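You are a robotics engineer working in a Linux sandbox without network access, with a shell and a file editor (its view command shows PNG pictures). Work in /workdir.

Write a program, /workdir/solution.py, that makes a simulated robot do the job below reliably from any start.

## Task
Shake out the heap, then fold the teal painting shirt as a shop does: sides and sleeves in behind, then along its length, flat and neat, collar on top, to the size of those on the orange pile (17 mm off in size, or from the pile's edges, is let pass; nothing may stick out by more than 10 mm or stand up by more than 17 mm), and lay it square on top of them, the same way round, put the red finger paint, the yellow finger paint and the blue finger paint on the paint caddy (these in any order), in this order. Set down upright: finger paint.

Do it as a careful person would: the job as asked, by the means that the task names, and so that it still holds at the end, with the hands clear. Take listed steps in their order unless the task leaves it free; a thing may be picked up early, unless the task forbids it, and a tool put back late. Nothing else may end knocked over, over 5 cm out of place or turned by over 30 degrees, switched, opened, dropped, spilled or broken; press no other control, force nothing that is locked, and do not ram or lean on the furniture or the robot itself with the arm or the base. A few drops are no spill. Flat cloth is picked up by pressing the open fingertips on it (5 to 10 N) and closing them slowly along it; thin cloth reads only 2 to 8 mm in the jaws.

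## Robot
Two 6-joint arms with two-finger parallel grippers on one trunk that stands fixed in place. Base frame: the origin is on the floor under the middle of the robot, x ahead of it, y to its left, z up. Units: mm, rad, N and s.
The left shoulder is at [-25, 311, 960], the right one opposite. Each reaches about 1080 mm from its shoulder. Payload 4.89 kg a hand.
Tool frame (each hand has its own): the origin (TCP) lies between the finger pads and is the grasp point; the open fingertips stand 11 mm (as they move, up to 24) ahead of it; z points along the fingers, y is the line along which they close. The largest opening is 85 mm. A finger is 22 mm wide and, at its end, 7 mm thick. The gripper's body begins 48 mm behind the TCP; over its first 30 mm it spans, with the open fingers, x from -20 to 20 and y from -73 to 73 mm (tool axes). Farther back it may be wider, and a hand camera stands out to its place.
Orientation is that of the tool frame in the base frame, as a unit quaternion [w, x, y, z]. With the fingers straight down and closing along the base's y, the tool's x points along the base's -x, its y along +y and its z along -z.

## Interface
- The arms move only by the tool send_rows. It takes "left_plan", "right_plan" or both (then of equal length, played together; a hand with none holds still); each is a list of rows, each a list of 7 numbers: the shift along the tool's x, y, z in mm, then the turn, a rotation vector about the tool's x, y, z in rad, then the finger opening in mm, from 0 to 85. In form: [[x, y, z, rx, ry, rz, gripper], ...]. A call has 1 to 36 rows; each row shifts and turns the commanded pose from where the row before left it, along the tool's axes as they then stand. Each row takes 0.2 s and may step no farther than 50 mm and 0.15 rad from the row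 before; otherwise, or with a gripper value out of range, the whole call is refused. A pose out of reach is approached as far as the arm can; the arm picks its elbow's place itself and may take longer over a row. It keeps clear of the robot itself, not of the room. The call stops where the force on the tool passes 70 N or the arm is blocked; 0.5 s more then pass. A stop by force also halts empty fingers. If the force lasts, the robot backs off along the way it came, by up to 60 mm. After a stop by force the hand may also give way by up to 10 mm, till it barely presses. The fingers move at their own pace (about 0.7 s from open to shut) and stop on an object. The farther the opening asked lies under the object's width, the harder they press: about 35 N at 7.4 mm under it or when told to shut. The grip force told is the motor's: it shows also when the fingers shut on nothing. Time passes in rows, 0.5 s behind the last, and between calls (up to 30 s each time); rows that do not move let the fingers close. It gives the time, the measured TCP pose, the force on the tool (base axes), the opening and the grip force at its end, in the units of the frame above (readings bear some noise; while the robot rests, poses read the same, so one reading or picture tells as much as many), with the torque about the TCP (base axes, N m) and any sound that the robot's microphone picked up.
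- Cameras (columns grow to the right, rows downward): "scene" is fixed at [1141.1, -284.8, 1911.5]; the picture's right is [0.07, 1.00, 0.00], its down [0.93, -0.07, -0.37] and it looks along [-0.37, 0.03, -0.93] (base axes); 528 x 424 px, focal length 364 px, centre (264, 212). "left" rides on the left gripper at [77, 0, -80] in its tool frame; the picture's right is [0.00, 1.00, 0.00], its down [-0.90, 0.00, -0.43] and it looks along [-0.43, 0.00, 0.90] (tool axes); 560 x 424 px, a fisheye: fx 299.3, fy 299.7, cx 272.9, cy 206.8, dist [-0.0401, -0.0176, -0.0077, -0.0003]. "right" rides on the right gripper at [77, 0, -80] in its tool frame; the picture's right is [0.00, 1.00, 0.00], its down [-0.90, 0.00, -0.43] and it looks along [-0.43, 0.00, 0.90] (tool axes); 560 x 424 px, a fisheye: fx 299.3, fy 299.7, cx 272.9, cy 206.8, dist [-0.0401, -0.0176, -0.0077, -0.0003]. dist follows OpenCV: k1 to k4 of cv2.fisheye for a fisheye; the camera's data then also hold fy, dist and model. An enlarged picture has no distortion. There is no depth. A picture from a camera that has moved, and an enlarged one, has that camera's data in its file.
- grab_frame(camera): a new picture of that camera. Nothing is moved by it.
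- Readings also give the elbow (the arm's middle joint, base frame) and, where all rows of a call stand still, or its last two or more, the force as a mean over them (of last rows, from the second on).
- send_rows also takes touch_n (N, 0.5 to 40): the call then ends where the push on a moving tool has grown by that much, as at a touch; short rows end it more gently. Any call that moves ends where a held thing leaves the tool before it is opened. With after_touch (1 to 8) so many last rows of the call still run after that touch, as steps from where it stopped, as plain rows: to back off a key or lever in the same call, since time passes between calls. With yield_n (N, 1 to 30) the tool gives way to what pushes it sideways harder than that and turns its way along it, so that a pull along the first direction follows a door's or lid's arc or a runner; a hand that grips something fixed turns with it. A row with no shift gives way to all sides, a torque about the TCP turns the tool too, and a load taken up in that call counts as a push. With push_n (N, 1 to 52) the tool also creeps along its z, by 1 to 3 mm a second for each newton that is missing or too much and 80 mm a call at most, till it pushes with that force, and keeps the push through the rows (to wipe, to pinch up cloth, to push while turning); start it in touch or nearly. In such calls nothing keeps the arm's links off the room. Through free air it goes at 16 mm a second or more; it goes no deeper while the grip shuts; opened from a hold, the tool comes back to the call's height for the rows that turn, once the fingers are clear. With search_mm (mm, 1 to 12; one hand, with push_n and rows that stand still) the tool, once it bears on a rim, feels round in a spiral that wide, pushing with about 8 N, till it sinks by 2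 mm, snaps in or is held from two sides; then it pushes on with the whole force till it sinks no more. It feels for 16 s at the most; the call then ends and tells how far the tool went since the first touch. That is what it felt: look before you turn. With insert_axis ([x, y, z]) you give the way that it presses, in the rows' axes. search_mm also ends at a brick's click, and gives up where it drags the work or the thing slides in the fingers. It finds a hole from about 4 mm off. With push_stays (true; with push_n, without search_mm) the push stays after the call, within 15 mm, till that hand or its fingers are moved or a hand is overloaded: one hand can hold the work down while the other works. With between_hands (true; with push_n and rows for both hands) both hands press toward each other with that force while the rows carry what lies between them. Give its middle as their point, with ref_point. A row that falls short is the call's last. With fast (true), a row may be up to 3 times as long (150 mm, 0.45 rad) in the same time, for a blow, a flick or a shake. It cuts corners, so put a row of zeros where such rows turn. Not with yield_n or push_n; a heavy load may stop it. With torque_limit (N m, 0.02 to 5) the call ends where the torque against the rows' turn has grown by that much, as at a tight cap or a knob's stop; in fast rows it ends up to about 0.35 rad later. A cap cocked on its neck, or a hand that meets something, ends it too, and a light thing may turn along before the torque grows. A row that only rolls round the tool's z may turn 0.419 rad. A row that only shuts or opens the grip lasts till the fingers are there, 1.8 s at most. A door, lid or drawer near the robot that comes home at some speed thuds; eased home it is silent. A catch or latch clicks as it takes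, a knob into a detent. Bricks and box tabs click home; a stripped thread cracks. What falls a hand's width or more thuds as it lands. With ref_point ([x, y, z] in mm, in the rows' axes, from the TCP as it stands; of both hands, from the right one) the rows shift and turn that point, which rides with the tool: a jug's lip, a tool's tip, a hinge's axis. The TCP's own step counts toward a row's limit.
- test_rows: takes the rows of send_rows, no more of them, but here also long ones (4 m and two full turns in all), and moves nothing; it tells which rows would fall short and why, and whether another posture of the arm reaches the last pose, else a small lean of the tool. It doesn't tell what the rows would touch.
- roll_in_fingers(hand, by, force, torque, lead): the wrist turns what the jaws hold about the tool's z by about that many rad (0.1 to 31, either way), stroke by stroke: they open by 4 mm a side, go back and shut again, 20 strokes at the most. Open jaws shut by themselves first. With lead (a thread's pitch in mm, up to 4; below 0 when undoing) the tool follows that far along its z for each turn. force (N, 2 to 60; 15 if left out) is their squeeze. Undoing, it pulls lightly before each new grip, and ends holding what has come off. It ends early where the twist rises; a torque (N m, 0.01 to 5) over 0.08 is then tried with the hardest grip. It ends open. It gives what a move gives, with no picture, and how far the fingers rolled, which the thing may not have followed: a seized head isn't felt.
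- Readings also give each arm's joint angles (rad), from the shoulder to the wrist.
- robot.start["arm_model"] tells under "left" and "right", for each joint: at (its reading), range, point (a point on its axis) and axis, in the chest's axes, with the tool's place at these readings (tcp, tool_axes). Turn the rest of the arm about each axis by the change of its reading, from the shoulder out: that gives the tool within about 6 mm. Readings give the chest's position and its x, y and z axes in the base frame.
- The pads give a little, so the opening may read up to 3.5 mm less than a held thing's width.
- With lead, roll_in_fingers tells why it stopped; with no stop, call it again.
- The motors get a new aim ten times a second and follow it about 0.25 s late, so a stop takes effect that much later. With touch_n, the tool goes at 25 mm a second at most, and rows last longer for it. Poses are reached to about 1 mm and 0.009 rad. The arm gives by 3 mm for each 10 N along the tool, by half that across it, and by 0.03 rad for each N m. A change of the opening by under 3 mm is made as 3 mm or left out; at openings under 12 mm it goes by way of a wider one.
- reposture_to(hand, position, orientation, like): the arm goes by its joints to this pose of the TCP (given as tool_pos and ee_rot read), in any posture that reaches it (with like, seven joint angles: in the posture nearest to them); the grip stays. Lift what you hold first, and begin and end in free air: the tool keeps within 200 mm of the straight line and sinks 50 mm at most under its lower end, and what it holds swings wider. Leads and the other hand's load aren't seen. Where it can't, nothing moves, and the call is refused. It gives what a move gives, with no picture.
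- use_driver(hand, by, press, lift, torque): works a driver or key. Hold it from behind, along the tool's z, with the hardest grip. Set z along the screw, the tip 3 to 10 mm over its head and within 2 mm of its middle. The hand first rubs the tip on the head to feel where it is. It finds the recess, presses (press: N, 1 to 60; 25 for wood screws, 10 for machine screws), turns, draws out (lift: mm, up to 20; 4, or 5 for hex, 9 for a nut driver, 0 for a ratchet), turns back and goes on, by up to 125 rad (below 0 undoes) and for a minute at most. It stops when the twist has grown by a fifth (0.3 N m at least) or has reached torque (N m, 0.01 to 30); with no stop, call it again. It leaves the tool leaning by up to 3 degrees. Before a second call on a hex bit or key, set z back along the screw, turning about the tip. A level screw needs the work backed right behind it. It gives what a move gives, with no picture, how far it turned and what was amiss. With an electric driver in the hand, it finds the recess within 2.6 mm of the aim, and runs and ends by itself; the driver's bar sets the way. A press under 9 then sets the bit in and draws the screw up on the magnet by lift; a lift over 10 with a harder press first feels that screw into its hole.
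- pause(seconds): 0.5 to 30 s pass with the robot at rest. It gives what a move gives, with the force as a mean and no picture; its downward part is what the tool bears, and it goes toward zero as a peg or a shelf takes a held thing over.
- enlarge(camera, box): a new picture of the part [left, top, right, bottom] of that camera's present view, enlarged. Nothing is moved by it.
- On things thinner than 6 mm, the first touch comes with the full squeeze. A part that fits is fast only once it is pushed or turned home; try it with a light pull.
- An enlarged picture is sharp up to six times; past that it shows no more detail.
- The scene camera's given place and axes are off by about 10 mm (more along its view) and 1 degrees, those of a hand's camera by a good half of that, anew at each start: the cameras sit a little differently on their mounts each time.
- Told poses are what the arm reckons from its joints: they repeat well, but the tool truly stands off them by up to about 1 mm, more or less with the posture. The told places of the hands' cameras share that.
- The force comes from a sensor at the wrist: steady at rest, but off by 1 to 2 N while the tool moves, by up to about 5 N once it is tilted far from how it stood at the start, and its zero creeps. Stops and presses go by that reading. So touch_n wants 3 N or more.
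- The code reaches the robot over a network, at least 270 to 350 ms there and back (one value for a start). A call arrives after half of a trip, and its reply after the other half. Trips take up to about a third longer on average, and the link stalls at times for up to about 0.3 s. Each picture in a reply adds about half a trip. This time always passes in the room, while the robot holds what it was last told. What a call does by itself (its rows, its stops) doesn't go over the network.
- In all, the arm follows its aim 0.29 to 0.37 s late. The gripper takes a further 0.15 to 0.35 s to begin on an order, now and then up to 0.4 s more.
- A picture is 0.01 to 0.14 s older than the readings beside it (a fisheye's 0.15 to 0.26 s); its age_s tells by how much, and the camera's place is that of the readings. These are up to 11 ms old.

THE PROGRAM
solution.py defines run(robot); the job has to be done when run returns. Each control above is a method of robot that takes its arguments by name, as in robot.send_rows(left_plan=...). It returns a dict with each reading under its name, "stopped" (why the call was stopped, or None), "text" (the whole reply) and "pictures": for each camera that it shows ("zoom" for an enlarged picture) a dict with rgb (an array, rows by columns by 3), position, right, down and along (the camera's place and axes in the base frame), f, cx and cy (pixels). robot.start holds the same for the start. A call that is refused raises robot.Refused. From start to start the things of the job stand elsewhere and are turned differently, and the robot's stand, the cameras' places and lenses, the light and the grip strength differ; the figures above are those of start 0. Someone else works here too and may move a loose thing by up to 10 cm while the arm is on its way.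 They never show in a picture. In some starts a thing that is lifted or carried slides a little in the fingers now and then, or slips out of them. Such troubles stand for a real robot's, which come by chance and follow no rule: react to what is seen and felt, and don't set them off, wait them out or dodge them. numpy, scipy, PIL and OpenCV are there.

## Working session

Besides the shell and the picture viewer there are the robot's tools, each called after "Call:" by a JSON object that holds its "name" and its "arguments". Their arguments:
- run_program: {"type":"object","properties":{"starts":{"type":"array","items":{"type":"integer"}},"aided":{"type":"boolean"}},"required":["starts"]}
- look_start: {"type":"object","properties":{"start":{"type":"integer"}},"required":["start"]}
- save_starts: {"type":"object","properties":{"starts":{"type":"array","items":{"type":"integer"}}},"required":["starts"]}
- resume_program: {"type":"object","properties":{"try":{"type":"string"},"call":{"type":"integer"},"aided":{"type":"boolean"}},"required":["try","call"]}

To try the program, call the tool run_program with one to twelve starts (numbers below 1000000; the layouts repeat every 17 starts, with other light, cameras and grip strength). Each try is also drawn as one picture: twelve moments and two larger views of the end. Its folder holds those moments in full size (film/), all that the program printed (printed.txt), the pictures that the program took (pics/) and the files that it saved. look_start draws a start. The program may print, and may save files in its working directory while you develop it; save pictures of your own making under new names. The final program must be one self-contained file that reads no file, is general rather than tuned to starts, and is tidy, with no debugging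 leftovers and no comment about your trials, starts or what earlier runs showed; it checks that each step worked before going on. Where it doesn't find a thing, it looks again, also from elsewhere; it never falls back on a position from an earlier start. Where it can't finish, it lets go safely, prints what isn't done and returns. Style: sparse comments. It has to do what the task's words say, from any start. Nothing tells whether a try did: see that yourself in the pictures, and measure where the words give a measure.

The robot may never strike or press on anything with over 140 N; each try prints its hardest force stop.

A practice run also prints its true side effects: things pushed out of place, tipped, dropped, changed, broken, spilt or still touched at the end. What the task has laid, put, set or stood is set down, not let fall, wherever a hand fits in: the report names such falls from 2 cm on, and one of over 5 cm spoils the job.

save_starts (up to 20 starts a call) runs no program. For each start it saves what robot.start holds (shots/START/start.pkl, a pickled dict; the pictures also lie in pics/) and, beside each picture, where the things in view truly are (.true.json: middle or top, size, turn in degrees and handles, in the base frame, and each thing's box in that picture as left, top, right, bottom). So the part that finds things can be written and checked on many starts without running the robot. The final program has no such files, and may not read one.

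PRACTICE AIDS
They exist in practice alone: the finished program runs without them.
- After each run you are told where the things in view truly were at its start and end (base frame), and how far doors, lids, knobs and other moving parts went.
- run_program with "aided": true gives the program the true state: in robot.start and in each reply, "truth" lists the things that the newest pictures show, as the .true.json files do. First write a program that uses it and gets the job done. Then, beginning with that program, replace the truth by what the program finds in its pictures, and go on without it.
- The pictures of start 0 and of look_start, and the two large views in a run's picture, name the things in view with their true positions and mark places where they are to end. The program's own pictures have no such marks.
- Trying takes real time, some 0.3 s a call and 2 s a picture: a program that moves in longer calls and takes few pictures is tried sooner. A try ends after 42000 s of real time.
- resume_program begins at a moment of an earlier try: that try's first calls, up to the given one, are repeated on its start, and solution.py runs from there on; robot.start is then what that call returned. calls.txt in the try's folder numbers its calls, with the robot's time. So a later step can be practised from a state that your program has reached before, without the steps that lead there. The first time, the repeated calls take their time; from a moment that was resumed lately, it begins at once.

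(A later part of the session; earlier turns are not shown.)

```bash
cd /workdir && ls && ls runs | tail -15 && wc -l src/* solution.py
```

```text
dev
old
pics
runs
shots
solution.py
src
start0
042_start441
042_start458
042_start475
043_start521
043_start522
043_start523
043_start524
043_start525
043_start526
043_start527
043_start528
043_start529
043_start530
043_start531
043_start532
   132 src/a_geom.py
   175 src/b_cam.py
   139 src/c_rig.py
   160 src/d_find.py
   101 src/d_pots.py
    69 src/d_table.py
   191 src/e_hands.py
   278 src/f_shirt.py
   179 src/g_paints.py
    20 src/z_run.py
  1444 solution.py
  2888 total
```

```bash
cd /workdir && cat src/g_paints.py src/z_run.py src/c_rig.py
```

```text
# ---------------------------------------------------------------- the paints

CORNERS = [[x, y, 0] for x in (29, -29) for y in (27, -27)]
WALLS = [[17.5 * i, 16.5 * j, 0] for i in range(-2, 3) for j in range(-2, 3) if 2 in (abs(i), abs(j))]


def hand_points(opening):
    """Points on the fingers and the body of a hand, in its tool frame."""
    fingers = [[x, side * (opening / 2 + y), z] for side in (1, -1) for x in (-11, 0, 11)
               for y, z in ((0, 22), (8, 22), (9, 0), (14, -15), (28, -35))]
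    return np.concatenate([fingers, BODY, [[x, y, -48] for x in (-22, 22) for y in (-30, 0, 30)]])


class Paints:
    """Stands the pots in the caddy with the right hand."""

    def __init__(self, rig, table):
        self.rig, self.table, self.pots, self.caddy, self.view = rig, table, {}, None, None

    def survey(self):
        """Finds the caddy and the pots from above, and what is missing with the hand's camera."""
        rig, table = self.rig, self.table
        table.clear_view()
        centre = np.array([table.edge + 250, table.right - 640, TABLE])
        picture, grid = table.look(centre, [310, 330], TABLE + 45, 3.0)
        self.pots, self.caddy, self.view = {}, None, picture
        for shift in (100, -100, None):
            self.caddy = self.caddy or find_caddy([picture], centre + [80, 0, 0], 260)
            for colour in PAINT_HUES if self.caddy else ():
                self.pots[colour] = self.pots.get(colour) or find_pot(picture, colour, grid, self.caddy)
            if shift is None or self.caddy and all(self.pots.values()):
                break
            R = aim(outward("right", centre), rad(20), rad(90))
            rig.go(rig.path("right").to(viewing(centre + [0, shift, 0], R, 380, (-0.43, 0, 0.9)), R, 85).wait(2))
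            picture = rig.picture("right")
        if not self.caddy:
            raise Trouble("the paint caddy was not found")
        self.pots = {colour: pot for colour, pot in self.pots.items() if pot}

    def missing(self):
        home = [colour for colour, (centre, axis) in self.pots.items() if axis[2] > 0.9 and inside(self.caddy, centre, 20)]
        return [colour for colour in PAINT_HUES if colour not in home]

    def clearance(self, points, held):
        """How near the points come to the table, the caddy and the other pots when they are lowered from above."""
        gaps = [points[:, 2] - np.where(points[:, 0] > self.table.edge - 8, TABLE + 3, 0)]
        aside = (np.abs((points - self.caddy[0]) @ rz(self.caddy[1]))[:, :2] - CADDY / 2).max(1)
        gaps.append(np.maximum(np.abs(aside + 2) - 2, points[:, 2] - CADDY_RIM + 4))
        for centre, axis in (pot for colour, pot in self.pots.items() if colour != held):
            aside = np.linalg.norm((points - centre)[:, :2], axis=1) - POT_RADIUS - 12 * (axis[2] < 0.5)
            gaps.append(np.maximum(aside, points[:, 2] - centre[2] - POT_HEIGHT / 2))
        return np.min(gaps)

    def holds(self, colour, centre, axis, grasp, opening):
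        """Costs and poses for a grasp (tilt, roll, way short of the axis) whose fingertips end at the pot's middle."""
        tilt, roll, short = grasp
        standing, points = axis[2] > 0.7, hand_points(opening)
        Q = np.eye(3) if standing else upright_to(axis)
        lid = centre + POT_HEIGHT / 2 * (axis - Q @ UP) + Q @ UP * (1 + 22 * np.cos(tilt) + 11 * np.sin(tilt))
        found = []
        for az in azimuth(axis) + rad(np.arange(0, 360, 10)):
            p, R = lid - short * Q @ heading(az), Q @ aim(az, tilt, roll)
            reach = min(spare("right", p, R), spare("right", at(p, CARRY), R))
            room = self.clearance(p + points @ R.T, colour) if reach > 4 and R[2, 2] < -0.4 and abs(self.wrist(p, R)) < 2.8 else 0
            if room > 1.5:
                # Jaws that close along a pot's lean set it straight.
                askew = 60 * abs(axis @ heading(az)) if standing else 60 * abs(R[2, 1])
                found.append((askew - 2 * min(room, 10) - 0.2 * min(reach, 30), p, R))
        return found

    def places(self, colour, grasp, avoid=()):
        """Holds that stand the pot in a free corner of the caddy, or else along a wall; the far ones are cheaper."""
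        others = [centre for name, (centre, _) in self.pots.items() if name != colour] + list(avoid)
        found = []
        for offsets, extra in ((CORNERS, 0), (WALLS, 50)):
            for offset in () if found else offsets:
                slot = at(self.caddy[0] + rz(self.caddy[1]) @ offset, CADDY_FLOOR + POT_HEIGHT / 2)
                gap = min([54] + [np.linalg.norm((slot - centre)[:2]) for centre in others])
                far = (slot - self.caddy[0]) @ heading(outward("right", slot))
                if gap > 45:
                    found += [(cost + extra - 0.3 * far - 2 * gap, p, R) for cost, p, R in self.holds(colour, slot, UP, grasp, 52)]
        return found

    @staticmethod
    def wrist(p, R):
        return joints("right", p, R)[0][6]

    def plan(self, colour):
        """The grasp and the pose to pick with that also serve best for setting the pot down, or None."""
        plans, short = [], 0.0 if self.pots[colour][1][2] > 0.7 else 10.0
        for grasp in [(rad(tilt), roll, short) for tilt in (0, 10, 20, 30, 40, 50, 60) for roll in (0, np.pi)]:
            places = sorted(self.places(colour, grasp), key=lambda item: item[0])[:12]
            for cost, p, R in self.holds(colour, *self.pots[colour], grasp, 66) if places else ():
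                rest = min(more + 3 * abs(self.wrist(p, R) - self.wrist(q, S)) for more, q, S in places)
                plans.append((cost + rest + 8 * grasp[0] + 2 * abs(self.wrist(p, R) - self.wrist(*self.rig.told["right"])), grasp, p, R))
        return min(plans, key=lambda item: item[0])[1:] if plans else None

    def pick(self, colour):
        """Looks again from over the pot, grips its lid and lifts it; gives the grasp, or None where that failed."""
        rig = self.rig
        for _ in range(3):
            if not (plan := self.plan(colour)):
                return None
            grasp, p, R = plan
            if np.linalg.norm(rig.told["right"][0] - at(p, CARRY)) < 15 and rig.told["right"][1][:, 1] @ R[:, 1] > 0.9:
                break
            rig.go(rig.path("right").to(at(p, CARRY), R, 66).wait(2))
            centre, axis = self.pots[colour]
            pot = find_pot(rig.picture("right"), colour, Map(centre, 130, centre[2] + 20, 3.0), self.caddy, 0.6 * axis[2])
            if pot is None:
                return None
            if axis[2] > 0.7 < pot[1][2] and np.linalg.norm(pot[0] - centre) < 15:
                pot = pot[0] + POT_HEIGHT / 2 * (pot[1] - axis), axis
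            self.pots[colour] = pot
        rig.go(rig.path("right").to(at(p, CARRY), R, 66).to(p + 45 * UP))
        if rig.play(rig.path("right").to(p, step=15), touch_n=8):
            rig.play(rig.path("right").to(grip=POT_GRIP))
        if not self.holding():
            rig.play(rig.path("right").to(grip=66))
        rig.play(rig.path("right").to(at(rig.told["right"][0], CARRY), step=25))
        return grasp if self.holding() else None

    def holding(self):
        return 38 < self.rig.opening("right") < 47

    def set_down(self, colour, grasp):
        """Looks again from over the caddy and lowers the pot until it stands."""
        rig, avoid = self.rig, []
        for _ in range(6):
            here = rig.told["right"]
            places = self.places(colour, grasp, avoid) or self.places(colour, grasp)
            if not places:
                raise Trouble(f"there is no place for the {colour} paint")
            _, p, R = min(places, key=lambda item: item[0] + 3 * abs(self.wrist(*item[1:]) - self.wrist(*here)))
            if np.linalg.norm(here[0] - at(p, CARRY)) > 15:
                rig.play(rig.path("right").to(at(p, CARRY), R, step=30).wait(2))
                if not self.holding():
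                    return
                self.follow_caddy()
                continue
            for inward in (0.0, 0.3):
                spot = p + inward * at(self.caddy[0] - p, 0)
                rig.play(rig.path("right").to(spot + 68 * UP, R))
                rig.play(rig.path("right").to(spot - 8 * UP, step=10), touch_n=4)
                if not self.holding() or rig.told["right"][0][2] < p[2] + 15:
                    rig.play(rig.path("right").to(grip=52))
                    rig.go(rig.path("right").by(40 * UP, step=15).to(at(spot, CARRY)))
                    return
                rig.play(rig.path("right").to(at(spot, CARRY)))
            avoid.append(p)
        raise Trouble(f"the {colour} paint could not be set down")

    def follow_caddy(self):
        """Where the caddy has not been moved, the survey's view of it is the better one: no arm hides it there."""
        (old, az), near = self.caddy, self.rig.picture("right")
        view = self.table.look(old, 200, CADDY_RIM)[0]
        found = find_caddy([view, near], old, 115)
        if not found or np.linalg.norm(found[0] - old) < 22:
            self.caddy = find_caddy([self.view, near], old, 25) or self.caddy
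            return
        spin = rz(wrap(4 * (found[1] - az)) / 4)
        for colour, (centre, axis) in self.pots.items():
            if inside(self.caddy, centre):
                self.pots[colour] = found[0] + spin @ (centre - old), axis
        self.caddy, self.view = found, view

    def put_away(self):
        tries = dict.fromkeys(PAINT_HUES, 0)
        self.survey()
        while waiting := [colour for colour in self.missing() if colour in self.pots and tries[colour] < 4]:
            colour = min(waiting, key=lambda name: (tries[name], self.pots[name][1][2] > 0.7, self.pots[name][0][0]))
            tries[colour] += 1
            if grasp := self.pick(colour):
                self.set_down(colour, grasp)
            self.survey()
        if self.missing():
            raise Trouble("not on the caddy: " + ", ".join(self.missing()))


# ---------------------------------------------------------------- the job

def run(robot):
    rig = Rig(robot)
    table = Table(rig)
    shirt = Shirt(rig, table)
    jobs = [("shake out the heap", [table.survey, shirt.shake_out]),
            ("fold the sides in", [shirt.turn_over, shirt.fold_sides]),
            ("fold the shirt onto the pile", [shirt.fold_onto_pile, shirt.check_on_pile]),
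            ("put the paints on the caddy", [Paints(rig, table).put_away])]
    try:
        while jobs:
            for step in jobs[0][1]:
                step()
            jobs.pop(0)
        print("All steps are done.")
    except (Trouble, ValueError, robot.Refused) as trouble:
        print(f"Stopped: {trouble}. Not done: {'; '.join(name for name, _ in jobs)}.")
        with suppress(robot.Refused):
            shirt.hands.let_go()
# ---------------------------------------------------------------- motion

class Path:
    """The rows of one hand, as poses in the base frame."""

    def __init__(self, hand, p, R, grip):
        self.hand, self.start, self.p, self.R, self.grip, self.rows = hand, p, p, R, grip, []

    def add(self, p, R, grip=None):
        self.p, self.R = np.asarray(p, float), R
        self.grip = self.grip if grip is None else float(grip)
        self.rows.append((self.p, self.R, self.grip))
        return self

    def to(self, p=None, R=None, grip=None, step=45.0, rows=1):
        p0, R0 = self.p, self.R
        p, R = p0 if p is None else np.asarray(p, float), R0 if R is None else R
        roll = 0.0
        if step:
            # A large roll goes the way that the wrist's range allows.
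            roll = joints(self.hand, p0, R0)[0][6] - joints(self.hand, p, R)[0][6]
            roll = SIDE[self.hand] * roll if abs(roll) > 2.5 else 0.0
            R = R @ rz(-roll)
            need = max(np.linalg.norm(p - p0) / step, np.linalg.norm(turn_of(R0.T @ R) + roll * UP) / 0.14)
            rows = max(rows, int(np.ceil(need)))
        for u in np.arange(1, rows + 1) / rows:
            self.add(p0 + (p - p0) * u, blend(R0, R, u) @ rz(roll * u), grip)
        return self

    def by(self, shift, **options):
        return self.to(self.p + shift, **options)

    def wait(self, rows):
        for _ in range(rows):
            self.add(self.p, self.R)
        return self

    def jaws(self, grip, rows=3, shift=(0, 0, 0.2)):
        """Works the fingers evenly; the small shift keeps the rows at their usual pace."""
        p0, g0 = self.p, self.grip
        for u in np.arange(1, rows + 1) / rows:
            self.add(p0 + u * np.asarray(shift), self.R, g0 + (grip - g0) * u)
        return self


def calmed(path, rows):
    """The path averaged over the rows of one swing, which leaves hanging cloth still."""
    places = np.array([path.start] * (rows - 1) + [row[0] for row in path.rows] + [path.p] * (rows - 1))
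    path.wait(rows - 1)
    path.rows = [(places[i:i + rows].mean(0), R, grip) for i, (_, R, grip) in enumerate(path.rows)]
    return path


class Rig:
    """The robot, with the poses that it was last told and the cameras' corrections."""

    def __init__(self, robot):
        self.robot, self.reading = robot, robot.start
        self.mounts = {name: np.zeros(6) for name in ("scene",) + HANDS}
        self.gains = {}
        self.told = {hand: self.measured(hand) for hand in HANDS}
        self.grip = {hand: min(85.0, self.opening(hand)) for hand in HANDS}

    def measured(self, hand):
        w, x, y, z = self.reading[hand + "_ee_rot"]
        return np.array(self.reading[hand + "_tool_pos"], float), Rotation.from_quat([x, y, z, w]).as_matrix()

    def opening(self, hand):
        return self.reading[hand + "_opening"]

    def force(self, hand):
        return np.array(self.reading[hand + "_force"], float)

    def call(self, name, **arguments):
        reply = getattr(self.robot, name)(**arguments)
        if "left_tool_pos" in reply:
            self.reading = reply
        return reply

    def path(self, hand):
        return Path(hand, *self.told[hand], self.grip[hand])

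    def paths(self):
        return [self.path(hand) for hand in HANDS]

    def go(self, *paths, **options):
        if not self.play(*paths, **options):
            raise Trouble("an arm was stopped")

    def play(self, *paths, **options):
        """Runs the paths together; tells whether they ran to their end."""
        count = max(len(path.rows) for path in paths)
        limit = 3 if options.get("fast") else 1
        wanted, paths = paths, [self.path(path.hand) for path in paths]
        for rows in zip(*(path.wait(count - len(path.rows)).rows for path in wanted)):
            parts = max(max(np.linalg.norm(p - path.p) / 49, np.linalg.norm(turn_of(path.R.T @ R)) / 0.147)
                        for path, (p, R, _) in zip(paths, rows))
            for path, row in zip(paths, rows):
                path.to(*row, rows=max(1, int(np.ceil(parts / limit))), step=None)
        for first in range(0, len(paths[0].rows), 36):
            plans = {}
            for path in paths:
                p, R = self.told[path.hand]
                plans[path.hand + "_plan"] = plan = []
                for q, S, grip in path.rows[first:first + 36]:
                    plan.append([float(v) for v in (*(R.T @ (q - p)), *turn_of(R.T @ S), grip)])
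                    p, R = q, S
            stopped = self.call("send_rows", **plans, **options)["stopped"]
            whole = not stopped
            for path in paths:
                p, R, self.grip[path.hand] = path.rows[first:first + 36][-1]
                now = self.measured(path.hand)
                give = 0.45 * np.linalg.norm(self.force(path.hand))
                miss = max(np.linalg.norm(now[0] - p), 200 * np.linalg.norm(turn_of(now[1].T @ R))) - give
                self.told[path.hand] = now if stopped or miss > 3 else (p, R)
                whole = whole and miss < 15
            if not whole:
                return False
        return True

    def balanced(self, data, camera):
        """A camera's colours are balanced on its first view of the table's wood."""
        if camera not in self.gains:
            rgb = Picture(data, camera, self.mounts).sample(Map([860, 0], [180, 640], TABLE, 8.0).points)
            self.gains[camera] = WOOD / np.median(rgb[is_wood(rgb)], axis=0)
        return Picture(dict(data, rgb=np.clip(data["rgb"] * self.gains[camera], 0, 255).astype(np.uint8)), camera, self.mounts)

    def picture(self, camera):
        return self.balanced(self.call("grab_frame", camera=camera)["pictures"][camera], camera)

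    def close_up(self, overview, points):
        """An enlarged scene picture that takes in the points."""
        uv = overview.pixels(points)
        size = overview.rgb.shape[1::-1]
        low, high = np.clip(uv.min(0), 0, size), np.clip(uv.max(0), 0, size)
        reply = self.call("enlarge", camera="scene", box=[int(v) for v in (*low, *high)])
        return self.balanced(reply["pictures"]["zoom"], "scene")
```

View /workdir/runs/043_start524/film.png

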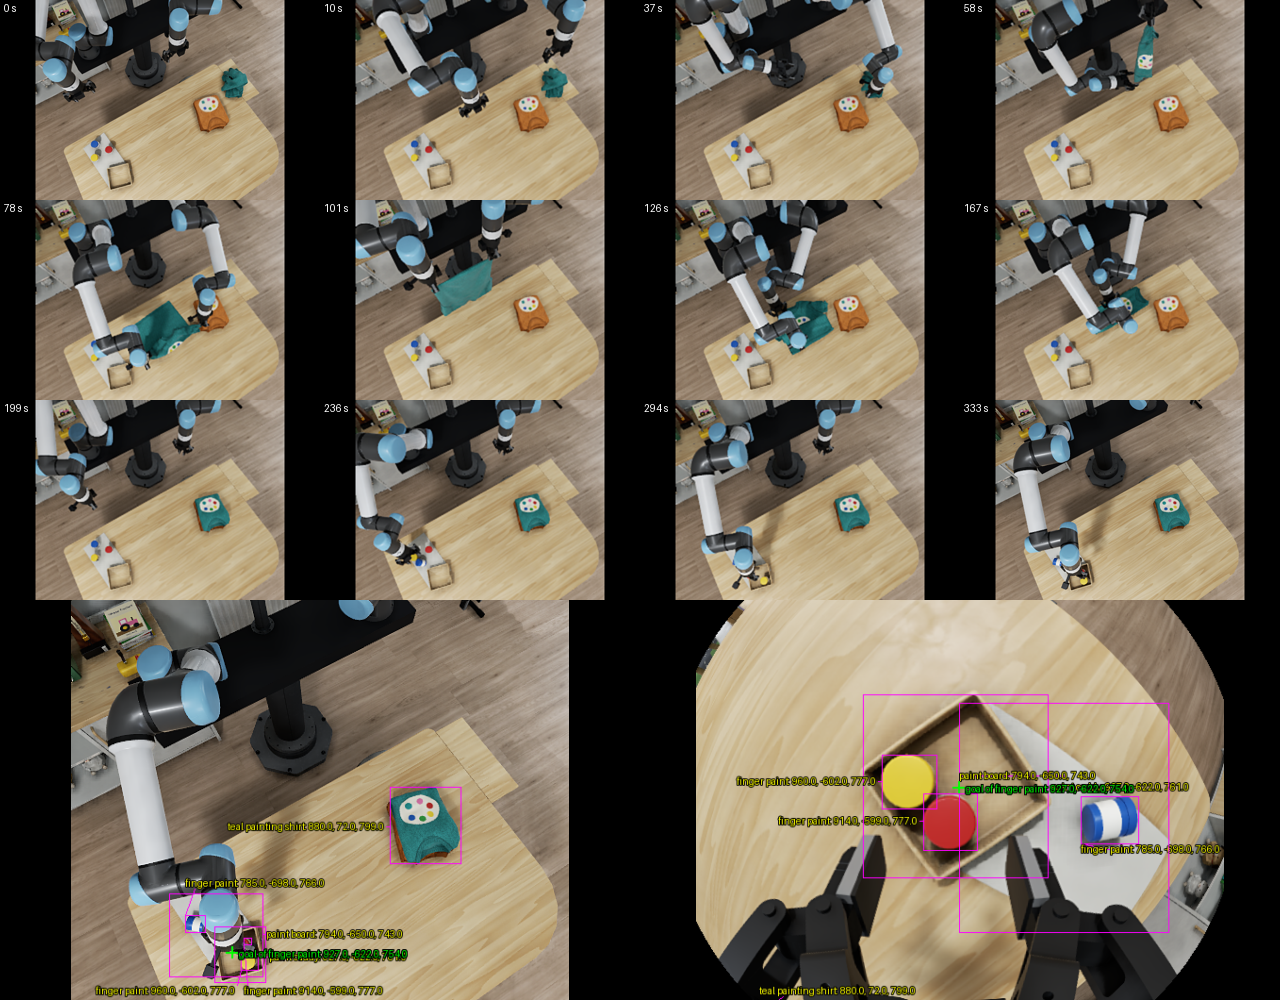

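```bash
cd /workdir && ls -la runs/043_start524; sed -n 66,135p runs/043_start524/calls.txt | cut -c1-220; cat runs/043_start524/printed.txt; head -c 3000 runs/043_start524/log.txt
```

```text
total 1588
drwxr-xr-x   2 agent agent    4096 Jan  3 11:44 .
drwxr-xr-x 280 agent agent   12288 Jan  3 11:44 ..
-rw-r--r--   1 agent agent    2667 Jan  1  1970 calls.txt
-rw-r--r--   1 agent agent 1530165 Jan  1  1970 film.png
-rw-r--r--   1 agent agent     166 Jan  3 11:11 printed.txt
-rw-r--r--   1 agent agent   69550 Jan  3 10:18 solution.py
66 196.5 s send_rows
67 196.9 s enlarge
68 199.1 s send_rows
69 199.5 s enlarge
70 206.1 s send_rows
71 206.4 s grab_frame
72 209.7 s send_rows
73 212.4 s send_rows
74 215.2 s send_rows
75 217.0 s send_rows
76 219.4 s send_rows
77 222.2 s send_rows
78 222.5 s enlarge
79 230.0 s send_rows
80 230.3 s grab_frame
81 233.3 s send_rows
82 236.1 s send_rows
83 238.6 s send_rows
84 240.4 s send_rows
85 243.4 s send_rows
86 243.8 s grab_frame
87 244.3 s enlarge
88 246.9 s send_rows
89 250.9 s send_rows
90 252.7 s send_rows
91 254.4 s send_rows
92 257.6 s send_rows
93 258.0 s enlarge
94 264.3 s send_rows
95 264.6 s grab_frame
96 267.9 s send_rows
97 270.6 s send_rows
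98 272.9 s send_rows
99 275.4 s send_rows
100 278.3 s send_rows
101 278.6 s grab_frame
102 279.1 s enlarge
103 281.8 s send_rows
104 284.9 s send_rows
105 286.3 s send_rows
106 287.5 s send_rows
107 290.6 s send_rows
108 291.9 s send_rows
109 293.7 s send_rows
110 294.1 s grab_frame
111 294.6 s enlarge
112 297.1 s send_rows
113 300.2 s send_rows
114 301.6 s send_rows
115 302.7 s send_rows
116 305.8 s send_rows
117 307.2 s send_rows
118 309.0 s send_rows
119 309.3 s grab_frame
120 309.8 s enlarge
121 312.5 s send_rows
122 315.6 s send_rows
123 316.9 s send_rows
124 318.1 s send_rows
125 321.3 s send_rows
126 322.6 s send_rows
127 326.6 s send_rows
128 330.1 s send_rows
129 332.7 s send_rows
The folded shirt measures 225 x 189 mm and lies within 3 mm of the pile's edges.
Stopped: the red paint could not be set down. Not done: put the paints on the caddy.head: cannot open 'runs/043_start524/log.txt' for reading: No such file or directory
```

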